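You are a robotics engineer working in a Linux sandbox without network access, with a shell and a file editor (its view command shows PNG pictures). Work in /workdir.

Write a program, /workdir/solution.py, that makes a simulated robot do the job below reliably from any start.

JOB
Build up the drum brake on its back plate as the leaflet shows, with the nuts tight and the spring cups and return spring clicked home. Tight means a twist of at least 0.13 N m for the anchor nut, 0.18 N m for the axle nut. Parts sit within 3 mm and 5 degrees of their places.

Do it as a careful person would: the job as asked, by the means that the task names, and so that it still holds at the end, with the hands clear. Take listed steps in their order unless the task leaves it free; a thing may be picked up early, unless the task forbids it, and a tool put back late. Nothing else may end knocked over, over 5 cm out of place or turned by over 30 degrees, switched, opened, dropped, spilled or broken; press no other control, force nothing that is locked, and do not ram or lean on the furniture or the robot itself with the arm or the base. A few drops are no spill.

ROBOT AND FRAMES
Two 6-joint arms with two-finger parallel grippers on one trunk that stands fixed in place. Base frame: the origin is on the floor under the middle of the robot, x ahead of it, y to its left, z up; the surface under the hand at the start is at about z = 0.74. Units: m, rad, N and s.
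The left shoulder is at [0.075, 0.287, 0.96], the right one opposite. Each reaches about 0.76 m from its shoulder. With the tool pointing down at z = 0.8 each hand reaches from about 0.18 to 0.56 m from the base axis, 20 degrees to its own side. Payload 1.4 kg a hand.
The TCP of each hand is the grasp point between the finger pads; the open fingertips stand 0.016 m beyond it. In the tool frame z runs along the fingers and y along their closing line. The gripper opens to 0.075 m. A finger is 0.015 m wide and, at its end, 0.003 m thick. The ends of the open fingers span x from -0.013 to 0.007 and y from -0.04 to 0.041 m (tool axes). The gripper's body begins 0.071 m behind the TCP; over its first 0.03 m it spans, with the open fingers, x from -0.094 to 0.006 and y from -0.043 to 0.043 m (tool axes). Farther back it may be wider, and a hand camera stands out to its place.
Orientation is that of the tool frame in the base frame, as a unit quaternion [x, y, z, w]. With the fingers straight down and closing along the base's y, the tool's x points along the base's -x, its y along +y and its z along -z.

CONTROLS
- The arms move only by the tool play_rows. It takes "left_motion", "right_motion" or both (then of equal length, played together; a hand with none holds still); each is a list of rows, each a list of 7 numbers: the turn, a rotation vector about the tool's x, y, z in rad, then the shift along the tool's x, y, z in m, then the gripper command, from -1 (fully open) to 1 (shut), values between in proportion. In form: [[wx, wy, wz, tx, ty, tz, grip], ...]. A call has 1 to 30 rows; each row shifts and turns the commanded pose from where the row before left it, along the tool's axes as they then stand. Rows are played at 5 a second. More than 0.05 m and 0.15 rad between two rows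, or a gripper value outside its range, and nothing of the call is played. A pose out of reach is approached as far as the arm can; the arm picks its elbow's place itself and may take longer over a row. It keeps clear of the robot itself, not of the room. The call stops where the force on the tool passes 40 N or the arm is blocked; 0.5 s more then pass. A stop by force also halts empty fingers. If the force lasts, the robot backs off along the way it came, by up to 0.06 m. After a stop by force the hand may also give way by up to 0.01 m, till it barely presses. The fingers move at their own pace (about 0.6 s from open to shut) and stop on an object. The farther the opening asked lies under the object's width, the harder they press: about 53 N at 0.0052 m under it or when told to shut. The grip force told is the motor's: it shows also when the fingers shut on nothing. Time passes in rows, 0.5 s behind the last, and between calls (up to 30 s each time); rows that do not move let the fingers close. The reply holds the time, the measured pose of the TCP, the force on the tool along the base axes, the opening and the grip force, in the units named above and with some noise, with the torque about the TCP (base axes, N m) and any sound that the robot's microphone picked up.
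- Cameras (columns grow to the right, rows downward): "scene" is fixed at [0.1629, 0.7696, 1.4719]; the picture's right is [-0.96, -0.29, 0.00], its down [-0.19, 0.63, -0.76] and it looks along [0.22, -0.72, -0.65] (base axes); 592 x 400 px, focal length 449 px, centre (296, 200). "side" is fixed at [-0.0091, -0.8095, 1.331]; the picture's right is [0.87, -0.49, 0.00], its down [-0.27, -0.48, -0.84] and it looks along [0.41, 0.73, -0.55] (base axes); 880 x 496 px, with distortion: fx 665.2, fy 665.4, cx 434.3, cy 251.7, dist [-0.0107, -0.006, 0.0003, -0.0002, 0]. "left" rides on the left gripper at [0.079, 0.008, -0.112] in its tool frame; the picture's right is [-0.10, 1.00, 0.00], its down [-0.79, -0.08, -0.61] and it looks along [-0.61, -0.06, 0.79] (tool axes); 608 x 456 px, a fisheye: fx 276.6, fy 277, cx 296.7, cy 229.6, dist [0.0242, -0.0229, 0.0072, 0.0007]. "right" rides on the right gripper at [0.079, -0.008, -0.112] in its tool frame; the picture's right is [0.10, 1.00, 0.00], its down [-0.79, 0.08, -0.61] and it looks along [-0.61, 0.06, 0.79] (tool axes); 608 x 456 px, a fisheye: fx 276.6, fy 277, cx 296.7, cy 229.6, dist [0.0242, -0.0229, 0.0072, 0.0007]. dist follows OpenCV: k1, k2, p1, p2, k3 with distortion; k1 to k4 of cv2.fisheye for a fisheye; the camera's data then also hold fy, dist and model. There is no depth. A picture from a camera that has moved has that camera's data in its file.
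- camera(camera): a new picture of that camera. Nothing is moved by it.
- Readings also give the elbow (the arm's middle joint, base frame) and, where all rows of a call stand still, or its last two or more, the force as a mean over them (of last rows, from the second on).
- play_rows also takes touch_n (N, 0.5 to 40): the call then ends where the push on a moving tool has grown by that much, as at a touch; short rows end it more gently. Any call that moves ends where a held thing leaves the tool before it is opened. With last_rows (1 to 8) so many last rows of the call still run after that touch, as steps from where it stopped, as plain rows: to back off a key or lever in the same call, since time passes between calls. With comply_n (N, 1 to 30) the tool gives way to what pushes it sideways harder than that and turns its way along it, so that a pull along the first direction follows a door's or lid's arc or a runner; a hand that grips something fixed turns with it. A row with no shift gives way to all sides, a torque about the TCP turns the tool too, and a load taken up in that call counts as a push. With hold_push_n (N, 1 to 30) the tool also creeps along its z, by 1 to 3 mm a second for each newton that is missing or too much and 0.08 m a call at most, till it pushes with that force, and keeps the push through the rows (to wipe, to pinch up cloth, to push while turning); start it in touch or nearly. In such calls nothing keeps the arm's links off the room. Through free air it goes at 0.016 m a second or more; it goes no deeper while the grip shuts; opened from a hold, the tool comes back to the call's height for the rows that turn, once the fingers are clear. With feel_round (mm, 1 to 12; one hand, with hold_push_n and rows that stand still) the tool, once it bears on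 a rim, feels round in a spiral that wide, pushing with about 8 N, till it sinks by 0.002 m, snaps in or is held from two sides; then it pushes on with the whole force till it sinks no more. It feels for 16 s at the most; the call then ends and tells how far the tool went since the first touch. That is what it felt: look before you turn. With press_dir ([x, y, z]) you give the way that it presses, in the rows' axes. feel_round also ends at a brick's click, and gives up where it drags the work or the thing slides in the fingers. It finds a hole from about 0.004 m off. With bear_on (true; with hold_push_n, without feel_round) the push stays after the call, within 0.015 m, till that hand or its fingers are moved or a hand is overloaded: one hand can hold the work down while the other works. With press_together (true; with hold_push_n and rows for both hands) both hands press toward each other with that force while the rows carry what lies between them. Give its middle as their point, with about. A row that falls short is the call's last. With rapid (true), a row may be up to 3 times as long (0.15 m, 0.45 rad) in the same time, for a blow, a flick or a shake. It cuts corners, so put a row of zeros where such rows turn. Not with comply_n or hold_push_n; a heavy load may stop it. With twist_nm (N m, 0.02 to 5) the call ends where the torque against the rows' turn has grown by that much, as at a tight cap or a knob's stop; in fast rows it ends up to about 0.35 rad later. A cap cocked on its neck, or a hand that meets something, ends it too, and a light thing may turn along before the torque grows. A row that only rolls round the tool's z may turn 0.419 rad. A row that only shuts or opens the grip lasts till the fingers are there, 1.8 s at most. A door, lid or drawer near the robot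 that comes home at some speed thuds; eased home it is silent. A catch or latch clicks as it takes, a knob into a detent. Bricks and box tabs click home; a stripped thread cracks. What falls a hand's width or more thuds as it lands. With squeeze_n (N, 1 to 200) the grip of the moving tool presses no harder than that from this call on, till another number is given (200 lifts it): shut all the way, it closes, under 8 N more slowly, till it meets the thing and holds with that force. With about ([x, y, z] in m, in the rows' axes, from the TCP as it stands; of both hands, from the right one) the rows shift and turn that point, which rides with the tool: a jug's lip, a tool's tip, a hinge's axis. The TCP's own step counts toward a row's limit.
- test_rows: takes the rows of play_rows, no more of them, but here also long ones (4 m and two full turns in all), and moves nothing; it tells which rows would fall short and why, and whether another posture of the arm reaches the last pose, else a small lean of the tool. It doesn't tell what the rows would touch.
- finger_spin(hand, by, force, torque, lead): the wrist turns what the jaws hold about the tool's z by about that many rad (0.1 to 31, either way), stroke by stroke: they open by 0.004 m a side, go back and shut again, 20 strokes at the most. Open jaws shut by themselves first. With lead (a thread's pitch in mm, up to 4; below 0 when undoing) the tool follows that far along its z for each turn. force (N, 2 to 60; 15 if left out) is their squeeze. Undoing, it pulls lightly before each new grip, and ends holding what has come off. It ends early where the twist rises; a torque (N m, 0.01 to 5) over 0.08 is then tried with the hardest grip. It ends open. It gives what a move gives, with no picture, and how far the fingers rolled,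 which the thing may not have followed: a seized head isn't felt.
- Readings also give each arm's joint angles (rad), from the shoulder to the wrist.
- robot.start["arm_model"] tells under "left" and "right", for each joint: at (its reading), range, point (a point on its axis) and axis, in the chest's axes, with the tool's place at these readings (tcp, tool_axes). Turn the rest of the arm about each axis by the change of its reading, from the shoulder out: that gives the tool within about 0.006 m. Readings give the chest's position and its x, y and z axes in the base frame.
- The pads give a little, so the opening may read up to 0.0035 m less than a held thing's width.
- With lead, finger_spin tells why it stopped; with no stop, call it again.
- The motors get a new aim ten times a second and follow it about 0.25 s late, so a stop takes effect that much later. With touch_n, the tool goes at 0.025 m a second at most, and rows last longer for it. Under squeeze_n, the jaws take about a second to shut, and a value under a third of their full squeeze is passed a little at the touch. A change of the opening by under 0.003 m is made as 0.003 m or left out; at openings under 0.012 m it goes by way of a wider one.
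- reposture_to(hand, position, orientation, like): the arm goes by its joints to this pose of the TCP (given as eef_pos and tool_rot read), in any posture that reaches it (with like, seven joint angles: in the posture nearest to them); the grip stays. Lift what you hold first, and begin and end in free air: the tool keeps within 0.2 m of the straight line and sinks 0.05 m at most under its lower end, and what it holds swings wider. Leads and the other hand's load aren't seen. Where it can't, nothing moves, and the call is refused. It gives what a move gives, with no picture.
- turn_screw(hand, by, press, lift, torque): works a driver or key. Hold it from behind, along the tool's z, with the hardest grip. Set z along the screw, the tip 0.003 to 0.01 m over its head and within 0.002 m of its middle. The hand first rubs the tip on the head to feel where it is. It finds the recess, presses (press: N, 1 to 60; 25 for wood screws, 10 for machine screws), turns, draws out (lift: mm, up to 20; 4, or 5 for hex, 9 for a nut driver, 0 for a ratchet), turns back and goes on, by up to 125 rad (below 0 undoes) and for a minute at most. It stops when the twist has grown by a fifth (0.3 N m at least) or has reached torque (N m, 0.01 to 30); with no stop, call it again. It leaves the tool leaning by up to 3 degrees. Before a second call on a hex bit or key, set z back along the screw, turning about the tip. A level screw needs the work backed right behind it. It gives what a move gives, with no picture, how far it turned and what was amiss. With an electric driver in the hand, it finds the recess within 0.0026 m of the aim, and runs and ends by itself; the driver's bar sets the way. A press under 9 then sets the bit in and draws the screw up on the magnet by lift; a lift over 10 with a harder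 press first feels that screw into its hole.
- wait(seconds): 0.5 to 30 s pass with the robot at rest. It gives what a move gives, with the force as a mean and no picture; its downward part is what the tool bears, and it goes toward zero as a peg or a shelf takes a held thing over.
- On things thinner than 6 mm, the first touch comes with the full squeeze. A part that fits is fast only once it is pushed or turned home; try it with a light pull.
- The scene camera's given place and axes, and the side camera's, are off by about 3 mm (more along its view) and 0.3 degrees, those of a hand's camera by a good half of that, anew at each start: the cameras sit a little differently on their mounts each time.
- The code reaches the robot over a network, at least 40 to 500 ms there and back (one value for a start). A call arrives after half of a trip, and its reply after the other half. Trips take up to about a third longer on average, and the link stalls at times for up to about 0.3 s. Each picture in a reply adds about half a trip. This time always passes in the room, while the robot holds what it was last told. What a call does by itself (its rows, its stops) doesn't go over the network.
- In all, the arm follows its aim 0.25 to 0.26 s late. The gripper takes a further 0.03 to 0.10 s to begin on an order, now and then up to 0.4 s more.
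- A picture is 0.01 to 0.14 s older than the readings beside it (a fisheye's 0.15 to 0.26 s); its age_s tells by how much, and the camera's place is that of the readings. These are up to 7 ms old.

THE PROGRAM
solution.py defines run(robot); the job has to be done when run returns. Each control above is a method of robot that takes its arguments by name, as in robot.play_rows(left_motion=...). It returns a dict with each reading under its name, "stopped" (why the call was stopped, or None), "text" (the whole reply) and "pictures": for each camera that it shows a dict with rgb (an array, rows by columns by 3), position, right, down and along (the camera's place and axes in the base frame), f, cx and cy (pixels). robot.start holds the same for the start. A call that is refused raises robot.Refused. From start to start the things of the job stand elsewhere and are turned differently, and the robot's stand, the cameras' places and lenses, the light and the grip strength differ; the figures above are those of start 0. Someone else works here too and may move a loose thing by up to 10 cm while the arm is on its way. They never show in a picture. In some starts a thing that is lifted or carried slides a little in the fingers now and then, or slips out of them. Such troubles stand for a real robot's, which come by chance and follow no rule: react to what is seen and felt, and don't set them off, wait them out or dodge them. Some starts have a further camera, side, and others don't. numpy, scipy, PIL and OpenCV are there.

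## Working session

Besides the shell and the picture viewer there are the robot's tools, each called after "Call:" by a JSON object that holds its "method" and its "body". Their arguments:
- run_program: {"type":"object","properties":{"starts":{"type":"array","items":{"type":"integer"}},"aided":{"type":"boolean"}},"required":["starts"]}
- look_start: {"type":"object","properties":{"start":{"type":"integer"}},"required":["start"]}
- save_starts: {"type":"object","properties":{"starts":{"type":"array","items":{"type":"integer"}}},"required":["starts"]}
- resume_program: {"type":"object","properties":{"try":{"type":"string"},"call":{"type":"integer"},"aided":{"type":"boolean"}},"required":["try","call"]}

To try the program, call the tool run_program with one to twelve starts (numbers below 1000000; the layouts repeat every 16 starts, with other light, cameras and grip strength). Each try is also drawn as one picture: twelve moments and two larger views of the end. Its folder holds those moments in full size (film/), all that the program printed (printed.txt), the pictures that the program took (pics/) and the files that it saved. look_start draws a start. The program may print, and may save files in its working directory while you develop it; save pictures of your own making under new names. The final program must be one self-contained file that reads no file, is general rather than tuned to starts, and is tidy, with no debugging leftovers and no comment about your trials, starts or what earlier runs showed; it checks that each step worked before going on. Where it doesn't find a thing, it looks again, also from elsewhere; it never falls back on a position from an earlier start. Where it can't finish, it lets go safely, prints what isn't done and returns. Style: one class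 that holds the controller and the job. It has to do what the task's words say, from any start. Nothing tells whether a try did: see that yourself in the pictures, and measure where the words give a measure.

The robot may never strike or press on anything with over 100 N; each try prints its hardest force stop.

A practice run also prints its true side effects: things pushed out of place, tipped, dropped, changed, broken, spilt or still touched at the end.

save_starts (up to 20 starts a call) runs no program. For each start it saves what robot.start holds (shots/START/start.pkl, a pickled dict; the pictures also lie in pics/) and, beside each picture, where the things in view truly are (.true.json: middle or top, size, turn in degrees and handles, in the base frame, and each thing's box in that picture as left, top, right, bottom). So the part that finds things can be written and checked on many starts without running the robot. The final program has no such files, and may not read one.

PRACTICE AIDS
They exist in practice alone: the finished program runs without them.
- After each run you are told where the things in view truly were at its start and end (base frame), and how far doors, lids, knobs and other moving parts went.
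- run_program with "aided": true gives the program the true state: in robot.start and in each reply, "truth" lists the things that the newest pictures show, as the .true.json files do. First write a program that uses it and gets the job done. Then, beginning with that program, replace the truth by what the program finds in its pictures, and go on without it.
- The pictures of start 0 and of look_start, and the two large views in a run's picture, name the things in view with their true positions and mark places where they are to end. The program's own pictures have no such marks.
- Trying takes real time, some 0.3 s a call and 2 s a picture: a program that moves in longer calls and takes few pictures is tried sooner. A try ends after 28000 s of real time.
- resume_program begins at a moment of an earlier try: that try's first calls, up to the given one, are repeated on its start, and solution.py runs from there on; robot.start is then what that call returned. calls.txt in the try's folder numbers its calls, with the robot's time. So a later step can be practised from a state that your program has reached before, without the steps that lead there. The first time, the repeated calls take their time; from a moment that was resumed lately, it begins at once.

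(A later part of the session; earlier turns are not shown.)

```bash
cd /workdir; ls; wc -l src/*; cat src/00_head.py src/05_class.py src/10_geom.py
```

```text
exp
pics
runs
shots
solution.py
src
start0
tmp
tools
    15 src/00_head.py
   122 src/05_class.py
   170 src/10_geom.py
    60 src/15_shapes.py
   156 src/20_vision.py
   207 src/30_arm.py
   124 src/40_calib.py
   193 src/50_move.py
   315 src/60_find.py
   169 src/65_stock.py
   178 src/70_plan.py
   266 src/80_handle.py
   124 src/85_fasten.py
   134 src/90_job.py
  2233 total
"""Builds up the drum brake on its back plate with two soft arms and their hand cameras."""
from itertools import chain, islice
from types import SimpleNamespace as Record

import cv2
import numpy as np
from scipy.spatial.transform import Rotation

MM = 0.001
DEG = np.pi / 180
HANDS = ("left", "right")
SIDE = {"left": -1, "right": 1}
UP = np.array([0.0, 0.0, 1.0])
DOWN = np.diag([-1.0, 1.0, -1.0])

# The arm: joint limits, the dead band that friction gives each joint, and the signs of the dither that beats it.
JOINT_LOW = np.array([-2.583, -1.535, 0.46, -1.535, 0.035, -2.059])
JOINT_HIGH = np.array([3.019, 2.059, 3.054, 1.535, 3.106, 2.059])
JOINT_MIDDLE = np.array([0.3, 0.7, 1.5, 1.0, 1.57, 0.0])
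JOINT_HOME = np.array([0.0, 0.38, 1.58, 1.18, 1.35, 0.0])
PLAY = np.array([0.45, 1.5, 0.9, 0.8, 0.8, 0.8]) * DEG
DITHER = np.array([0.55, 1.7, -1.25, 0.85, 0.85, 0.9]) * DEG
STIFFNESS = np.array([80.0, 80.0, 80.0, 10.0, 10.0, 10.0])
SHOULDER = {name: np.array([0.06, -0.3 * SIDE[name], 0.96]) for name in HANDS}
# An arm's errors, their usual values and spreads: joint offsets, sag per rad and backlash; the arm's shift and tilt.
ERROR_UNITS = np.r_[np.full(18, DEG), MM, MM, MM, DEG, DEG]
ARM_MEAN = ERROR_UNITS * np.r_[np.zeros(6), 0, 0.3, -0.15, -0.4, -0.35, 0, -0.19, -0.11, -0.04, -0.06, -0.14, -0.11, -1, 0, 2, 0, -1]
ARM_SPREAD = ERROR_UNITS * np.r_[0.7, 0.8, 0.9, 5, 2.5, 4, 0.2, 0.5, 0.5, 0.4, 0.4, 0.2, np.full(6, 0.08), 2, 2, 2, 0.3, 0.6]
WRIST_TO_TCP = np.array([0.044, 0.0, 0.1663])
FULL_OPENING = 0.075
CAMERA_MOUNT = {"left": (0.079, 0.008, -0.1118, -0.4964, -0.5470, 1.6018),
                "right": (0.079, -0.008, -0.1118, -0.5345, -0.4838, 1.4152)}

# A finger in the tool frame, in mm: along z, the span in x and the thickness; and its two outlines as the camera sees them.
FINGER = np.array([[16, -6, 5.5, 3], [10, -10, 6.5, 3.5], [0, -17, 7, 5], [-10, -24, 8, 6.5], [-30, -38, 9, 13],
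                   [-45, -52, 10, 20], [-62, -90, 11, 28]])
FINGER_LINES = (((-0.5, -0.3, 16.4), (-7.5, 0, 13.9), (-13.5, -0.5, 4.9), (-33.5, -0.4, -25.1)),
                ((3.5, 4.7, 14.9), (6.5, 5, -0.1), (7.5, 5.6, -10.1), (8, 8.5, -20.1), (8.5, 12.2, -30.1), (9.5, 17.2, -45.1)))

# Hand stances: x, y toward the hand's own side, z, heading toward that side and tilt (degrees).
PARKED = (0.3, 0.4, 0.98, 15, 5)
SURVEY = ((0.3, 0.44, 0.95, 10, 3), (0.3, 0.26, 0.95, -10, 3), (0.3, 0.07, 0.95, -25, 5), (0.43, 0.07, 0.95, -25, 18),
          (0.45, 0.25, 0.95, -20, 14), (0.45, 0.43, 0.95, 15, 16), (0.57, 0.41, 0.95, 5, 33), (0.57, 0.25, 0.95, -10, 32),
          (0.54, 0.08, 0.95, -20, 35))

# The patches of the table that a hand looks over again: x from the plate, and y toward the hand's own side.
PATCHES = ((-0.13, 0.43), (0, 0.43), (0.13, 0.43), (0.13, 0.29), (0, 0.29), (-0.13, 0.29), (-0.13, 0.15), (0, 0.15), (0.13, 0.15),
           (0.05, 0.02), (-0.13, 0.02))

TABLE_GUESS = 0.74
PLATE_HEIGHT = 0.05
BOARD_HEIGHT = 0.012
WORK_AREA = (0.17, 0.85, -0.65, 0.65)
MAP_CELL = 0.002
BLOB_FLOOR = 0.15

# Places on the plate, the left shoe and the left board, in mm.
SIDES = (1, -1)
ANCHOR_PIN = (-80, 24)
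STEADY_PIN = (0, 88)
ROLLER_PIN = (81.9, 22.3)
SPRING_POST = (45.5, 71.8)
CAM_HOLE = (82, 0)
CAMSHAFT_HOLDER = (60.2, 15.3)
SPRING_BLOCKS = (-138.4, 0, 16)
RING_RISE = 5.4

# Each kind of part: how many, its colour, its order of symmetry about z (0: round), whether either end may be up,
# and the tilts (degrees, about its y) at which it lies still.
KINDS = {name: Record(count=count, colour=colour, order=order, reversible=reversible, rests=rests)
         for name, count, colour, order, reversible, rests in (
             ("anchor bush", 2, "brass", 0, True, (0, 90)),
             ("cam bush", 1, "brass", 0, False, (0, 180, 74, 86)),
             ("left shoe", 1, "grey", 1, False, (0,)),
             ("right shoe", 1, "grey", 1, False, (0,)),
             ("camshaft", 1, "grey", 2, False, (0, 180, 86)),
             ("roller", 2, "grey", 0, True, (0, 90)),
             ("link", 1, "grey", 2, True, (0,)),
             ("anchor nut", 2, "grey", 6, True, (0, 90)),
             ("steady spring", 2, "blue", 0, True, (0, 90)),
             ("cup", 2, "grey", 0, False, (0, 180, 90)),
             ("return spring", 1, "red", 2, False, (0, 75, 180)),
             ("hub", 1, "grey", 0, False, (0,)),
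             ("washer", 1, "grey", 0, True, (0,)),
             ("axle nut", 1, "brass", 6, True, (0, 90)))}
CLIPS = ("cup", "return spring")
LARGE = ("left shoe", "right shoe", "hub", "return spring", "link", "camshaft")

# Where each kind can be pinched, in mm: the point, a direction, the width, and whether the fingers close along
# that direction or anywhere across it.
X, Y, Z = np.eye(3)
ALONG, ACROSS = True, False
FLATS = [(np.cos(angle), np.sin(angle), 0) for angle in np.arange(0, 180, 60) * DEG]
WALL = [np.array([np.cos(angle), np.sin(angle), 0]) for angle in np.array([84, 90, 96]) * DEG]
PINCHES = {
    "anchor bush": [((0, 0, 10.5), Z, 17, ACROSS), ((0, 0, 9.5), Z, 19, ALONG)],
    "cam bush": [((0, 0, 18), Z, 28, ACROSS), ((0, 0, 5), Z, 18.4, ACROSS), ((0, 0, 10.5), Z, 21, ALONG)],
    "left shoe": [(110.75 * way + 27 * Z, way, 7.5, ALONG) for way in WALL],
    "right shoe": [(-110.75 * way + 27 * Z, way, 7.5, ALONG) for way in WALL],
    "camshaft": [((0, 0, 46), X, 18.6, ALONG), ((0, 0, 44), (0.09, 0.996, 0), 40.8, ALONG), ((0, 0, 15), Z, 13, ACROSS)],
    "roller": [((0, 0, 9), Z, 20.7, ACROSS), ((0, 0, 7), Z, 14, ALONG)],
    "link": [((0, 0, 3.5), X, 24, ALONG)],
    "anchor nut": [((0, 0, 6), way, 16.8, ALONG) for way in FLATS] + [((0, 0, 4.9), Y, 19.4, ALONG), ((0, 0, 4.9), Z, 9.8, ALONG)],
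    "steady spring": [((0, 0, 8), Z, 15.6, ACROSS)],
    "cup": [((0, 0, 5), Z, 18.8, ACROSS), ((0, 0, 4.6), Z, 9.2, ALONG)],
    "return spring": [((0, y, 0), Y, 12.8, ACROSS) for y in (0, 16, -16, 30, -30)],
    "hub": [((0, 0, 41), Z, 46.6, ACROSS)],
    "washer": [((0, 0, 3), Z, 36, ACROSS)],
    "axle nut": [((0, 0, 7.5), way, 24, ALONG) for way in FLATS] + [((0, 0, 6.5), Y, 27.7, ALONG), ((0, 0, 6.5), Z, 13, ALONG)]}
PAD = np.array([0, 0, 10.5 * MM])
TILTS = np.arange(-40, 61, 5) * DEG

# The nuts are run down in a light grip, which slips before the plate would turn, and are then tried with a set torque.
THREAD_PITCH = 1.5 * MM
SPANNER_PLAY = 14 * MM
SPANNER_SQUEEZE = 15
PROOF_TORQUE = {"anchor nut": 0.33, "axle nut": 0.4}

EDGE_FLOOR = 2.5
GRAIN_FLOOR = 5.0
EDGE_NOISE = 0.7


class BrakeBuilder:
    """Controller and job: sees the parts, plans the grips and builds up the brake."""

    def __init__(self, robot):
        self.robot = robot
        self.hands = [self.make_hand(name) for name in HANDS]
        self.take_reply(robot.start)
        self.shapes = self.make_shapes()
        self.plate = Record(kind="plate", shape=self.shapes["plate"], pose=self.frame((0.5, 0, TABLE_GUESS + PLATE_HEIGHT)))
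        self.plate_guess = self.plate.pose[:3, 3].copy()
        self.leaflet = self.body("leaflet", self.plate.pose)
        self.site = None
        self.boards, self.loose, self.mounted, self.sightings = [], [], [], []

    # ------------------------------------------------------------------ frames and shapes

    @staticmethod
    def frame(position=(0, 0, 0), turn=(0, 0, 0)):
        """A 4 x 4 pose from a position and a rotation vector or matrix."""
        pose = np.eye(4)
        turn = np.array(turn, float)
        pose[:3, :3] = turn if turn.ndim == 2 else cv2.Rodrigues(turn)[0]
        pose[:3, 3] = position
        return pose

    @staticmethod
    def inverse(pose):
        back = np.eye(4)
        back[:3, :3] = pose[:3, :3].T
        back[:3, 3] = -pose[:3, 3] @ pose[:3, :3]
        return back

    @staticmethod
    def carry(pose, points):
        return np.asarray(points) @ pose[:3, :3].T + pose[:3, 3]

    @staticmethod
    def twist(pose):
        """Shift and rotation vector of a pose, as six numbers."""
        return np.r_[pose[:3, 3], Rotation.from_matrix(pose[:3, :3]).as_rotvec()]

    @staticmethod
    def arc(radius, start=0.0, end=360.0, at=(0, 0)):
        """Points of an arc; lengths in mm, angles in degrees."""
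        count = int(np.clip(abs(end - start) * DEG * radius / 1.2, abs(end - start) / 15, abs(end - start) / 1.5))
        angles = np.linspace(start, end, count + 1, endpoint=abs(end - start) < 360) * DEG
        return np.c_[np.cos(angles), np.sin(angles)] * radius + at

    @staticmethod
    def prism(outline, low, high, *holes):
        """An upright prism (given in mm) with its outlines and a table of signed distances."""
        size = np.ptp(outline, axis=0).max() * MM
        loops = []
        for loop in (outline, *holes):
            loop = np.array(loop, float) * MM
            ahead = np.roll(loop, -1, axis=0)
            pieces = np.ceil(np.linalg.norm(ahead - loop, axis=1) / max(1.5 * MM, size / 70)).astype(int)
            loop = np.vstack([np.linspace(a, b, n, endpoint=False) for a, b, n in zip(loop, ahead, pieces)])
            area = cv2.contourArea(loop.astype(np.float32), True)
            loops.append(loop if (area > 0) == (not loops) else loop[::-1])
        cell = max(0.15 * MM, size / 450)
        margin = min(size, 20 * MM)
        corner = loops[0].min(0) - margin
        columns, rows = ((loops[0].max(0) + margin - corner) / cell).astype(int) + 1
        inside = np.zeros((rows, columns), np.uint8)
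        cv2.fillPoly(inside, [np.round((loop - corner) / cell * 16).astype(np.int32) for loop in loops], 1, shift=4)
        table = (cv2.distanceTransform(1 - inside, cv2.DIST_L2, 5)
                 - np.maximum(cv2.distanceTransform(inside, cv2.DIST_L2, 5) - 1, 0)) * cell
        middle = (loops[0].min(0) + loops[0].max(0)) / 2
        return Record(loops=loops, low=low * MM, high=high * MM, cell=cell, corner=corner, table=table.astype(np.float16),
                      middle=middle, radius=np.linalg.norm(loops[0] - middle, axis=1).max())

    def tube(self, outer, low, high, bore=0.0, at=(0, 0)):
        return self.prism(self.arc(outer / 2, at=at), low, high, *([self.arc(bore / 2, at=at)] if bore else []))

    @staticmethod
    def shape(*prisms):
        """A rigid shape of prisms, with all their outline segments in flat arrays."""
        starts, ends, spans, follows = [], [], [], []
        for prism in prisms:
            for loop in prism.loops:
                follows.append(np.roll(np.arange(len(loop)), -1) + sum(map(len, starts)))
                starts.append(loop)
                ends.append(np.roll(loop, -1, axis=0))
                spans.append(np.tile([prism.low, prism.high], (len(loop), 1)))
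        starts, ends, spans = np.vstack(starts), np.vstack(ends), np.vstack(spans)
        along = (ends - starts) / np.linalg.norm(ends - starts, axis=1, keepdims=True)
        balls = np.vstack([np.c_[ends, spans[:, level], np.zeros(len(ends))] for level in (0, 1)])
        low, high = balls[:, :3].min(0), balls[:, :3].max(0)
        return Record(prisms=prisms, middles=(starts + ends) / 2, ends=ends, along=along, spans=spans, balls=balls,
                      follows=np.concatenate(follows), low=low, high=high, centre=(low + high) / 2)

    @staticmethod
    def rods(*lines):
        """A shape of round rods, each given in mm as its radius and the points that it runs through."""
        balls, directions = [], []
        for radius, line in lines:
            for a, b in zip(np.array(line[:-1]) * MM, np.array(line[1:]) * MM):
                length = np.linalg.norm(b - a)
                count = int(np.ceil(length / (1.5 * MM)))
                balls.append(np.c_[a + np.outer((np.arange(count) + 0.5) / count, b - a), np.full(count, radius * MM)])
                directions.append(np.tile((b - a) / length, (count, 1)))
        balls = np.vstack(balls)
        low, high = (balls[:, :3] - balls[:, 3:]).min(0), (balls[:, :3] + balls[:, 3:]).max(0)
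        return Record(prisms=(), balls=balls, directions=np.vstack(directions), low=low, high=high, centre=(low + high) / 2)

    @staticmethod
    def outline_distance(prism, points):
        """Signed distance of points from a prism's outline, seen along its axis."""
        cells = (points[..., :2] - prism.corner) / prism.cell
        kept = np.clip(cells, 0, np.array(prism.table.shape[::-1]) - 1)
        index = (kept + 0.5).astype(int)
        near = prism.table[index[..., 1], index[..., 0]].astype(float)
        beyond = np.hypot(*np.moveaxis(cells - kept, -1, 0)) * prism.cell
        far = np.hypot(*np.moveaxis(points[..., :2] - prism.middle, -1, 0)) - prism.radius
        return np.where(beyond > 0, np.maximum(np.hypot(near, beyond), far), near)

    def distance(self, bodies, points, limit=0.03):
        """Signed distance of each point from the nearest of the bodies, up to a limit."""
        flat = points.reshape(-1, 3)
        nearest = np.full(len(flat), limit)
        for body in bodies:
            local = self.carry(self.inverse(body.pose), flat)
            close = np.flatnonzero(np.all((local > body.shape.low - limit) & (local < body.shape.high + limit), axis=1))
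            if len(close):
                local = local[close]
                for ball in () if body.shape.prisms else body.shape.balls[::2]:
                    nearest[close] = np.minimum(nearest[close], np.linalg.norm(local - ball[:3], axis=1) - ball[3])
                for prism in body.shape.prisms:
                    across = self.outline_distance(prism, local)
                    along = np.maximum(prism.low - local[:, 2], local[:, 2] - prism.high)
                    gap = np.hypot(np.maximum(across, 0), np.maximum(along, 0)) + np.minimum(np.maximum(across, along), 0)
                    nearest[close] = np.minimum(nearest[close], gap)
        return nearest.reshape(points.shape[:-1])

    def hidden(self, bodies, points, eye):
        """Which points the bodies hide from the eye."""
        covered = np.zeros(len(points), bool)
        steps = np.array([0.04, 0.2, 0.35, 0.5, 0.65, 0.8, 0.96])
        for body in bodies:
            back = self.inverse(body.pose)
            local = self.carry(back, points)
            ray = self.carry(back, eye) - local + 1e-9
            flat = (ray[:, :2] ** 2).sum(1)
            for prism in body.shape.prisms:
                offset = prism.middle - local[:, :2]
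                mid = (offset * ray[:, :2]).sum(1) / flat
                half = np.sqrt(np.maximum(mid ** 2 - ((offset ** 2).sum(1) - prism.radius ** 2) / flat, 0))
                levels = (np.array([[prism.low + 0.1 * MM], [prism.high - 0.1 * MM]]) - local[:, 2]) / ray[:, 2]
                enter = np.maximum(np.maximum(levels.min(0), mid - half), 0)
                leave = np.minimum(np.minimum(levels.max(0), mid + half), 1)
                hit = np.flatnonzero((leave > enter) & ~covered)
                if len(hit):
                    share = enter[hit, None] + (leave - enter)[hit, None] * steps
                    samples = local[hit, None] + ray[hit, None] * share[..., None]
                    covered[hit] = self.outline_distance(prism, samples).min(1) < -0.1 * MM - prism.cell
        return covered

    def contour(self, body, eye):
        """A body's edges and silhouettes that face the eye: points, directions and ways to the nearer twin edge."""
        shape, turn = body.shape, body.pose[:3, :3].T
        local = self.carry(self.inverse(body.pose), eye)
        if not shape.prisms:
            aside = np.cross(shape.directions, local - shape.balls[:, :3])
            aside *= shape.balls[:, 3:] / np.linalg.norm(aside, axis=1, keepdims=True)
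            points = np.vstack([shape.balls[:, :3] + aside, shape.balls[:, :3] - aside])
            return self.carry(body.pose, points), np.tile(shape.directions @ turn, (2, 1)), np.zeros_like(points)
        sight = local[:2] - shape.middles
        facing = sight[:, 0] * shape.along[:, 1] > sight[:, 1] * shape.along[:, 0]
        points, directions, twins = [], [], []
        for level, exposed in ((0, local[2] < shape.spans[:, 0]), (1, local[2] > shape.spans[:, 1])):
            seen = np.flatnonzero(facing | exposed)
            twins.append(np.outer((shape.spans[seen, 1 - level] - shape.spans[seen, level]) * ~exposed[seen], UP))
            points.append(np.c_[shape.middles[seen], shape.spans[seen, level]])
            directions.append(np.c_[shape.along[seen], np.zeros(len(seen))])
        for index in np.flatnonzero(facing != facing[shape.follows]):
            low, high = shape.spans[index]
            count = max(1, int((high - low) / (1.5 * MM)))
            heights = low + (np.arange(count) + 0.5) * (high - low) / count
            points.append(np.c_[np.tile(shape.ends[index], (count, 1)), heights])
            directions.append(np.tile(UP, (count, 1)))
            twins.append(np.zeros((count, 3)))
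        return self.carry(body.pose, np.vstack(points)), np.vstack(directions) @ turn, np.vstack(twins) @ turn
```

```bash
cd /workdir; cat src/30_arm.py src/50_move.py
```

```text
    # ------------------------------------------------------------------ the arms

    @staticmethod
    def spin(axis, angles):
        """Rotation matrices about one coordinate axis."""
        i, j = (axis + 1) % 3, (axis + 2) % 3
        turn = np.zeros(np.shape(angles) + (3, 3))
        turn[..., axis, axis] = 1
        turn[..., i, i] = turn[..., j, j] = np.cos(angles)
        turn[..., j, i] = np.sin(angles)
        turn[..., i, j] = -np.sin(angles)
        return turn

    @staticmethod
    def frames(positions, turns):
        poses = np.zeros(np.broadcast_shapes(np.shape(positions)[:-1], turns.shape[:-2]) + (4, 4))
        poses[..., :3, :3], poses[..., :3, 3], poses[..., 3, 3] = turns, positions, 1
        return poses

    def tool_turn(self, heading, tilt):
        """The tool's axes with the fingers leaning from straight down toward a heading, and closing level."""
        return self.spin(2, heading) @ self.spin(1, -np.asarray(tilt)) @ DOWN

    @staticmethod
    def heading(pose):
        return np.arctan2(-pose[..., 0, 1], pose[..., 1, 1])

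    @staticmethod
    def tilt(pose):
        return np.arctan2(-pose[..., 2, 0], -pose[..., 2, 2])

    def linkage(self, hand, joints):
        """The tool's pose, the elbow and the two wrist points for joint angles."""
        q = np.moveaxis(joints, -1, 0)
        yaw = hand.base[:3, :3] @ self.spin(2, hand.side * q[0])
        forearm = yaw @ self.spin(1, q[1] + q[2] - np.pi / 2)
        wrist = yaw @ self.spin(1, q[1] + q[2] + q[3] - np.pi)
        elbow = hand.base[:3, 3] + yaw @ [0.02, 0, 0] + yaw @ self.spin(1, q[1]) @ [0, 0, 0.264]
        pitch_point = elbow + forearm @ [0.245, 0, 0.06]
        roll_point = pitch_point + wrist @ [0, 0, -0.074]
        turn = wrist @ self.spin(0, hand.side * (np.pi / 2 - q[4])) @ self.spin(2, -hand.side * q[5]) @ DOWN
        return self.frames(roll_point + turn @ WRIST_TO_TCP, turn), elbow, pitch_point, roll_point

    def forward(self, hand, joints):
        return self.linkage(hand, joints)[0]

    def solve(self, hand, poses):
        """Joint angles for tool poses; a pose out of reach gives a stretched arm, which is past a limit."""
        poses = self.inverse(hand.base) @ poses
        wrist = poses[..., :3, 3] - poses[..., :3, :3] @ WRIST_TO_TCP
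        yaw = np.arctan2(wrist[..., 1], wrist[..., 0])
        rest = self.spin(2, -yaw) @ poses[..., :3, :3] @ DOWN
        pitch = np.arctan2(rest[..., 0, 2], rest[..., 2, 2])
        lean = -np.arcsin(np.clip(rest[..., 1, 2], -1, 1))
        roll = np.arctan2(rest[..., 1, 0], rest[..., 1, 1])
        out = np.hypot(wrist[..., 0], wrist[..., 1]) - 0.02 + 0.074 * np.sin(pitch)
        up = wrist[..., 2] + 0.074 * np.cos(pitch)
        upper, fore = 0.264, np.hypot(0.245, 0.06)
        bend = np.arccos(np.clip((out ** 2 + up ** 2 - upper ** 2 - fore ** 2) / (2 * upper * fore), -1, 1))
        lift = np.arctan2(out, up) - np.arctan2(fore * np.sin(bend), upper + fore * np.cos(bend))
        elbow = bend + np.arctan2(0.06, 0.245)
        return np.stack([hand.side * yaw, lift, elbow, pitch - lift - elbow + np.pi, np.pi / 2 - hand.side * lean,
                         -hand.side * roll], -1)

    def strain_for(self, hand, joints, point, force, torque=0.0):
        """How far the joints' commands must lead for a point of the tool to push with a force and twist about the upright."""
        here, moved = self.forward(hand, joints), self.forward(hand, joints + np.eye(6) * 1e-5)
        shifts, turns = (moved - here)[:, :3] @ np.r_[point, 1], moved[:, 1, :3] @ here[0, :3] - here[1, :3] @ here[0, :3]
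        return (shifts @ force + turns * torque) / 1e-5 / STIFFNESS

    @staticmethod
    def slack(joints):
        """How far, in rad, joint angles stay inside their limits."""
        return np.minimum(joints - JOINT_LOW, JOINT_HIGH - joints).min(-1)

    @staticmethod
    def joint_error(model, joints, lag=0.0):
        """True minus read joint angles: offset, a share that grows with the angle, and backlash."""
        return model[:6] + model[6:12] * (joints - JOINT_MIDDLE) + model[12:18] * lag

    def set_model(self, hand, model):
        """Takes over an arm's errors: those of its joints, and a shift and tilt about the posture where it was trued."""
        hand.model, hand.base = model, self.frame(hand.shoulder)
        home, bent = self.forward(hand, JOINT_HOME + [np.zeros(6), model[:6]])[:, :3, 3]
        hand.base = self.frame(home + model[18:21], (*model[21:], 0)) @ self.frame(hand.shoulder - bent)

    def true_joints(self, hand):
        return hand.joints + self.joint_error(hand.model, hand.joints, hand.lag) + hand.local

    def tool_pose(self, hand):
        return self.forward(hand, self.true_joints(hand))

    def aim_for(self, hand, joints):
        """The readings at which the arm truly has these joint angles."""
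        return joints - self.joint_error(hand.model, joints - hand.model[:6]) - hand.local

    def make_hand(self, name):
        mount = self.frame(CAMERA_MOUNT[name][:3], CAMERA_MOUNT[name][3:])
        side = -8 * SIDE[name]
        balls = [(x, y, -77, 14) for x in np.linspace(-81, -8, 5) for y in (-30, -10, 10, 30)]
        balls += [(1, y, z, 4.5) for y in np.linspace(-39, 39, 9) for z in (-68, -86)]
        balls += [(x, y, -68, 4.5) for x in np.linspace(-90, -9, 9) for y in (-39, 39)]
        balls += [(-44, 0, z, 32) for z in (-105, -128, -150, -175)] + [(x, side, -124, 4.5) for x in np.linspace(-10, 70, 11)]
        balls += [(87, side, -122, 14)] + [(87 + x, side + y, z - 122, 6) for x, z in ((11, -2), (2, 11)) for y in (-8, 8)]
        return Record(name=name, side=SIDE[name], shoulder=SHOULDER[name], base=self.frame(SHOULDER[name]),
                      balls=np.array(balls) * MM, given_mount=mount, mount=mount, model=np.zeros(len(ARM_MEAN)),
                      local=np.zeros(6), joints=None, command=None, lag=np.zeros(6),
                      opening=FULL_OPENING, width=FULL_OPENING, held=None, grip=None, grasp=None, hold=0.0)

    def take_reply(self, reply, lost=()):
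        """Keeps the readings of a reply; the hands in lost no longer know their commanded pose."""
        self.reply = reply
        for hand in self.hands:
            position, turn = reply[hand.name + "_eef_pos"], Rotation.from_quat(reply[hand.name + "_tool_rot"]).as_matrix()
            hand.joints = self.solve(hand, hand.base @ self.frame(position - hand.shoulder, turn))
            hand.width = reply[hand.name + "_grip_width"]
            if hand.command is None or any(hand is other for other in lost):
                hand.command = hand.joints
            hand.lag = np.clip((hand.command - hand.joints) / PLAY, -1, 1)

    def play(self, *tracks, **options):
        """Plays (hand, commanded joint angles per row) tracks together; tells whether they ran to their end."""
        tracks = [(hand, self.within_row_limits(hand, path)) for hand, path in tracks]
        count = max(len(path) for _, path in tracks)
        for first in range(0, count, 30):
            motions = {}
            for hand, path in tracks:
                path = np.array([hand.command] + [path[min(i, len(path) - 1)] for i in range(first, min(first + 30, count))])
                poses = self.forward(hand, path)
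                steps = [self.twist(self.inverse(a) @ b) for a, b in zip(poses, poses[1:])]
                grip = 1 - 2 * hand.opening / FULL_OPENING
                motions[hand.name + "_motion"] = [np.r_[step[3:], step[:3], grip].round(7).tolist() for step in steps]
                hand.command = path[-1]
            reply = self.robot.play_rows(**motions, **options)
            self.take_reply(reply, [hand for hand, _ in tracks] if reply["stopped"] else ())
            if reply["stopped"]:
                self.note("stopped", reply["stopped"])  #dev
                return False
        return True

    def spaced(self, hand, corners, pace=1.0):
        """Rows along straight joint moves through the corners, at a share of the top pace."""
        dense = np.vstack([corners[:1]] + [np.linspace(a, b, 21)[1:] for a, b in zip(corners, corners[1:])])
        poses = self.forward(hand, dense)
        shifts = np.linalg.norm(np.diff(poses[:, :3, 3], axis=0), axis=1) / 0.042
        turns = np.linalg.norm(np.diff(poses[:, :3, :3], axis=0), axis=(1, 2)) / np.sqrt(2) / 0.125
        bends = np.abs(np.diff(dense, axis=0)).max(1) / 0.16
        way = np.r_[0, np.cumsum(np.maximum.reduce([shifts, turns, bends]) / pace + 1e-9)]
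        marks = np.linspace(0, way[-1], int(np.ceil(way[-1])) + 1)[1:]
        return np.stack([np.interp(marks, way, column) for column in dense.T], 1)

    @staticmethod
    def shaken(rows, first, last):
        """The rows with a dither on top, whose size (in dead bands) goes from first to last, and a plain row to end."""
        beats = np.arange(len(rows)) // 2
        size = np.linspace(first, last, beats[-1] + 1)[beats] * (-1.0) ** beats
        return np.vstack([rows + size[:, None] * DITHER, rows[-1:]])

    def settle(self, hand, pose, tolerance=2.5 * MM, lead=None):
        """Goes to a pose in free air and shakes the friction out of the joints, again if it rests too far off."""
        goal = self.aim_for(hand, self.solve(hand, pose))
        lead = self.spaced(hand, [hand.command, goal], 0.5) if lead is None else lead
        for size in (1.45, 1.35, 1.35, 1.6):
            if not self.play((hand, np.vstack([lead, self.shaken(np.tile(goal, (14, 1)), size, 0.65)]))):
                return
            hand.command = goal + 0.6 * (hand.joints - goal)
            hand.lag, lead = (hand.command - hand.joints) / PLAY, goal[None]
            miss = self.carry(self.tool_pose(hand), PAD) - self.carry(pose, PAD)
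            self.note("settle", hand.name, (hand.joints - goal) / DEG, miss / MM)  #dev
            if np.linalg.norm(miss * [1, 1, 0.7]) < tolerance:
                return

    def set_opening(self, hand, opening, **options):
        hand.opening = float(np.clip(opening, 0, FULL_OPENING))
        self.play((hand, [hand.command]), **options)

    def finger_balls(self, opening):
        """Balls (x, y, z, radius) in the tool frame that fill the fingers."""
        balls = []
        for z in (14.5, 11.5, 8, 4, -1, -7, -14, -23, -34, -46, -57):
            low, high, thick = (np.interp(-z, -FINGER[:, 0], FINGER[:, k]) for k in (1, 2, 3))
            for x in np.linspace(low + thick / 2, min(high, 6) - thick / 2, int((high - low) / (thick * 0.7 + 1)) + 1):
                balls += [(x, side * (opening / MM + thick) / 2, z, thick / 2) for side in (1, -1)]
        return np.array(balls) * MM

    def look(self, hand):
        """A picture from a hand's camera, with the pose that the arm's model gives it and the gripper masked out."""
        view = self.make_view(self.robot.camera(camera=hand.name)["pictures"][hand.name])
        view.hand, view.joints, view.lag, view.width = hand, hand.joints, hand.lag, hand.width
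        view.pose = self.tool_pose(hand) @ hand.mount
        view.lit = view.free.copy()
        self.mask_gripper(view)
        self.keep(view)  #dev
        return view

    def mask_gripper(self, view):
        back = self.inverse(view.hand.mount)
        corners = np.array([[(x, y, z) for x in (low, high) for y in (-0.5, thick)] for z, low, high, thick in FINGER]) * MM
        pieces = [(corners[k:k + 2].reshape(-1, 3) + [0, view.width / 2, 0]) * [1, side, 1]
                  for k in range(len(FINGER) - 1) for side in (1, -1)]
        grid = np.meshgrid(np.linspace(-0.095, 0.012, 5), np.linspace(-0.05, 0.05, 7), (-0.06, -0.2))
        mask = np.zeros_like(view.lit)
        for piece in (*pieces, np.stack(grid, -1).reshape(-1, 3)):
            pixels = self.lens_project(view.lens, self.carry(back, piece))
            cv2.fillPoly(mask, [cv2.convexHull(np.round(pixels).astype(np.int32))], 1)
        view.free, view.fields = view.lit & (1 - cv2.dilate(mask, np.ones((5, 5)))), None

    # ------------------------------------------------------------------ moving clear of things

    def table_height(self):
        return self.plate.pose[2, 3] - PLATE_HEIGHT

    def obstacles(self, *but):
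        stand = Record(shape=self.shapes["stand"], pose=self.plate.pose)
        return [body for body in (self.plate, stand, self.leaflet, *self.boards, *self.mounted, *self.loose)
                if not any(body is other for other in but)]

    def arm_balls(self, hand, joints, opening, load=None):
        """Balls that fill a hand, its forearm and what it holds: centres per posture, radii, and which are fingers."""
        fingers = self.finger_balls(opening)
        balls = np.vstack([fingers, hand.balls] + ([] if load is None else [load]))
        pose, elbow, pitch_point, roll_point = self.linkage(hand, joints)
        centres = balls[:, :3] @ np.swapaxes(pose[..., :3, :3], -1, -2) + pose[..., None, :3, 3]
        outward = pitch_point - hand.shoulder
        across = np.cross(UP, outward) / np.linalg.norm(outward[..., :2], axis=-1, keepdims=True)
        motor = roll_point + np.cross(across, roll_point - pitch_point)
        links = np.stack([motor, pitch_point] + [elbow + (pitch_point - elbow) * share for share in (0, 0.25, 0.5, 0.75)], -2)
        radii = np.r_[balls[:, 3], 0.045, np.full(5, 0.055)]
        return np.concatenate([centres, links], -2), radii, np.arange(len(radii)) < len(fingers)

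    def gaps(self, hand, joints, opening, bodies, load=None, limit=0.03, alone=False):
        """Per posture and ball, the room left to the table, the bodies, the trunk and the other arm."""
        centres, radii, fingers = self.arm_balls(hand, joints, opening, load)
        room = np.empty(centres.shape[:-1])
        for group, largest in ((radii <= 0.02, 0.02), (radii > 0.02, 0.055)):
            room[..., group] = self.distance(bodies, centres[..., group, :], limit + largest)
        room = np.minimum(room, centres[..., 2] - self.table_height())
        room = np.minimum(room, np.hypot(np.maximum(centres[..., 0] - 0.07, 0), np.maximum(np.abs(centres[..., 1]) - 0.12, 0)))
        room = np.minimum(room, np.linalg.norm(centres - hand.shoulder + UP * 0.02, axis=-1) - 0.09)
        other = self.other(hand)
        theirs, their_radii, _ = self.arm_balls(other, self.true_joints(other), other.opening)
        large = their_radii > 0.006
        if not alone and np.linalg.norm(centres[..., -6:, None, :] - theirs[-6:], axis=-1).min() < 0.45:
            for centre, radius in zip(theirs[large], their_radii[large]):
                room = np.minimum(room, np.linalg.norm(centres - centre, axis=-1) - radius - 0.02)
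        return np.minimum(room - radii, limit), fingers

    def other(self, hand):
        return self.hands[hand is self.hands[0]]

    def load_balls(self, hand):
        """Small balls along the outlines of what the hand holds, in the tool frame."""
        if hand.held is None:
            return None
        balls = hand.held.shape.balls
        balls = balls[::max(1, len(balls) // 90)]
        return np.c_[self.carry(hand.grip, balls[:, :3]), balls[:, 3]]

    def raised(self, hand, pose, rise):
        """Joint angles along a way up from a pose that draws back toward the shoulder where reach runs out."""
        back = (hand.shoulder - pose[:3, 3]) * [1, 1, 0]
        steps = np.arange(0, 0.2, 0.004)[:, None] * back / np.linalg.norm(back)
        way = []
        for height in np.linspace(0, rise, int(rise / 0.02) + 2):
            joints = self.solve(hand, self.frames(pose[:3, 3] + UP * height + steps, pose[:3, :3]))
            way.append(joints[np.argmax(np.minimum(self.slack(joints), 0.1)) if height else 0])
        return np.array(way)

    def route(self, hand, pose):
        """Rows of true joint angles to a pose: up, across and down, as low as leaves room."""
        start, bodies, load = self.tool_pose(hand), self.obstacles(), self.load_balls(hand)
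        best = None
        for level in (0, *np.arange(0.84, 1.05, 0.03)):
            up, down = (self.raised(hand, end, max(level - end[2, 3], 0)) for end in (start, pose))
            across = np.linspace(up[-1], down[-1], 25)
            room = self.gaps(hand, np.vstack([up, across, down[::-1]]), hand.opening, bodies, load)[0].min(1)
            ends = np.r_[room[:len(up)] - min(room[0] - 0.003, 0.012), room[-len(down):] - min(room[-1] - 0.003, 0.012)]
            travelled = np.linalg.norm(np.diff(self.forward(hand, across)[:, :3], axis=0) * [0.1, 0.1, 0.1, 1], axis=(1, 2)).sum()
            merit = min(room[len(up):-len(down)].min() - min(0.025, 0.004 + 0.3 * travelled), ends.min())
            if best is None or merit > best[0] + 0.001:
                best = merit, up, down
            if merit >= 0:
                break
        merit, up, down = best
        self.note("route", hand.name, merit / MM, level)  #dev
        legs = [(up, 0.45), (np.array([up[-1], down[-1]]), 1.0), (down[::-1], 0.45)]
        rows = [self.spaced(hand, corners, pace) for corners, pace in legs if np.abs(corners[0] - corners[-1]).max() > 1e-4]
        return np.vstack([*rows, down[:1]])

    def led(self, hand, rows):
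        """Commands for rows of true joint angles, each joint led by its dead band in the way that it moves."""
        aims = self.aim_for(hand, rows)
        speed = np.diff(np.vstack([hand.joints, aims]), axis=0)
        lead, leads = np.clip((hand.command - hand.joints) / PLAY, -1, 1), []
        for step in speed:
            lead = np.clip(lead + step / (0.3 * DEG), -0.9, 0.9)
            leads.append(lead * PLAY)
        return aims + leads

    def within_row_limits(self, hand, rows):
        """The rows, with more put between those that lie too far apart."""
        rows = np.vstack([hand.command, rows])
        while True:
            poses = self.forward(hand, rows)
            shifts = np.linalg.norm(np.diff(poses[:, :3, 3], axis=0), axis=1) / 0.048
            turns = np.linalg.norm(np.diff(poses[:, :3, :3], axis=0), axis=(1, 2)) / np.sqrt(2) / 0.143
            counts = np.maximum(shifts, turns).astype(int) + 1
            if counts.max() == 1:
                return rows[1:]
            rows = np.vstack([rows[:1]] + [np.linspace(a, b, count + 1)[1:] for a, b, count in zip(rows, rows[1:], counts)])

    def glide(self, *tracks):
        """Plays (hand, true joint angles per row) tracks through free air.

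        What the hands then lag by beyond their dead bands is load or drift, and is taken into their commands."""
        self.play(*[(hand, self.led(hand, np.vstack([rows] + [rows[-1:]] * 2))) for hand, rows in tracks])
        for hand, _ in tracks:
            hand.command = hand.joints + hand.lag * PLAY

    def travel(self, hand, pose, exact=True):
        """Goes to a pose by a free way; exactly, or within a few millimetres."""
        hand.local = np.zeros(6)
        rows = self.route(hand, pose)
        if exact:
            self.settle(hand, pose, lead=self.led(hand, rows))
        else:
            self.glide((hand, rows))

    def open_to(self, hand, opening):
        """Has the fingers take an opening with their next move, after rising as far as that needs."""
        for _ in range(3):
            room, fingers = self.gaps(hand, self.true_joints(hand)[None], opening, self.obstacles())
            if opening != hand.opening and room[0, fingers].min() < 5 * MM:
                self.rise(hand, 0.03)
        hand.opening = opening

    def stance(self, hand, x, out, z, heading, tilt):
        """A tool pose given for either hand alike: out and heading count toward the hand's own side."""
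        return self.frame((x, -hand.side * out, z), self.tool_turn(-hand.side * heading * DEG, tilt * DEG))

    def move_both(self, poses):
        """Moves both hands at once, high over the table."""
        tracks = []
        for hand, pose in zip(self.hands, poses):
            hand.local = np.zeros(6)
            rows = self.spaced(hand, np.array([self.true_joints(hand), self.solve(hand, pose)]))
            tracks.append((hand, np.vstack([rows, rows[-1:]])))
        self.glide(*tracks)

    def park(self, hand):
        pose = self.stance(hand, *PARKED)
        if np.linalg.norm(self.tool_pose(hand)[:3, 3] - pose[:3, 3]) > 0.04:
            self.travel(hand, pose, exact=False)

    def survey(self):
        """Pictures of the whole table from both hands, which keep apart by going round in opposite senses."""
        views = []
        for number, stances in enumerate(zip(SURVEY, SURVEY[::-1])):
            for hand in self.hands:
                hand.opening = FULL_OPENING if number < 3 else 0.0
            self.move_both([self.stance(hand, *stance) for hand, stance in zip(self.hands, stances)])
            views += [self.look(hand) for hand in self.hands]
        return views

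    def get_bearings(self):
        """Finds the plate and calibrates the cameras and arms; gives the views of the table."""
        self.move_both([self.stance(hand, *PARKED) for hand in self.hands])
        self.find_plate()
        views = self.survey()
        for hand in self.hands:
            self.calibrate_mount(hand, [view for view in views if view.hand is hand and view.width > FULL_OPENING - MM])
        for view in views:
            self.mask_gripper(view)
        self.calibrate(views)
        self.move_both([self.stance(hand, *PARKED) for hand in self.hands])
        for hand in self.hands:
            views += self.circle_plate(hand)
            self.park(hand)
        self.calibrate_arms(self.sightings, True)
        for view in views:
            self.repose(view)
        return views

    def circle_plate(self, hand):
        """Close views of the plate from several sides."""
        centre, views = self.plate.pose[:3, 3], []
        bearing = np.arctan2(*(centre - hand.shoulder)[1::-1])
        for turn, tilt in ((-50, 20), (0, 40), (0, 5), (50, 20)):
            heading = bearing + turn * DEG
            backs = np.arange(0.0, 0.2, 0.01)[:, None] * [np.cos(bearing), np.sin(bearing), 0]
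            poses = self.frames(centre + UP * 0.135 - backs, self.tool_turn(heading, tilt * DEG))
            reachable = np.flatnonzero(self.slack(self.solve(hand, poses)) > 0.12)
            if len(reachable):
                self.travel(hand, poses[reachable[0]])
                views.append(self.look(hand))
                sighting = self.sight_plate(views[-1], 10)
                views[-1].fields = None
                self.sightings += [sighting] if sighting else []
        return views
```

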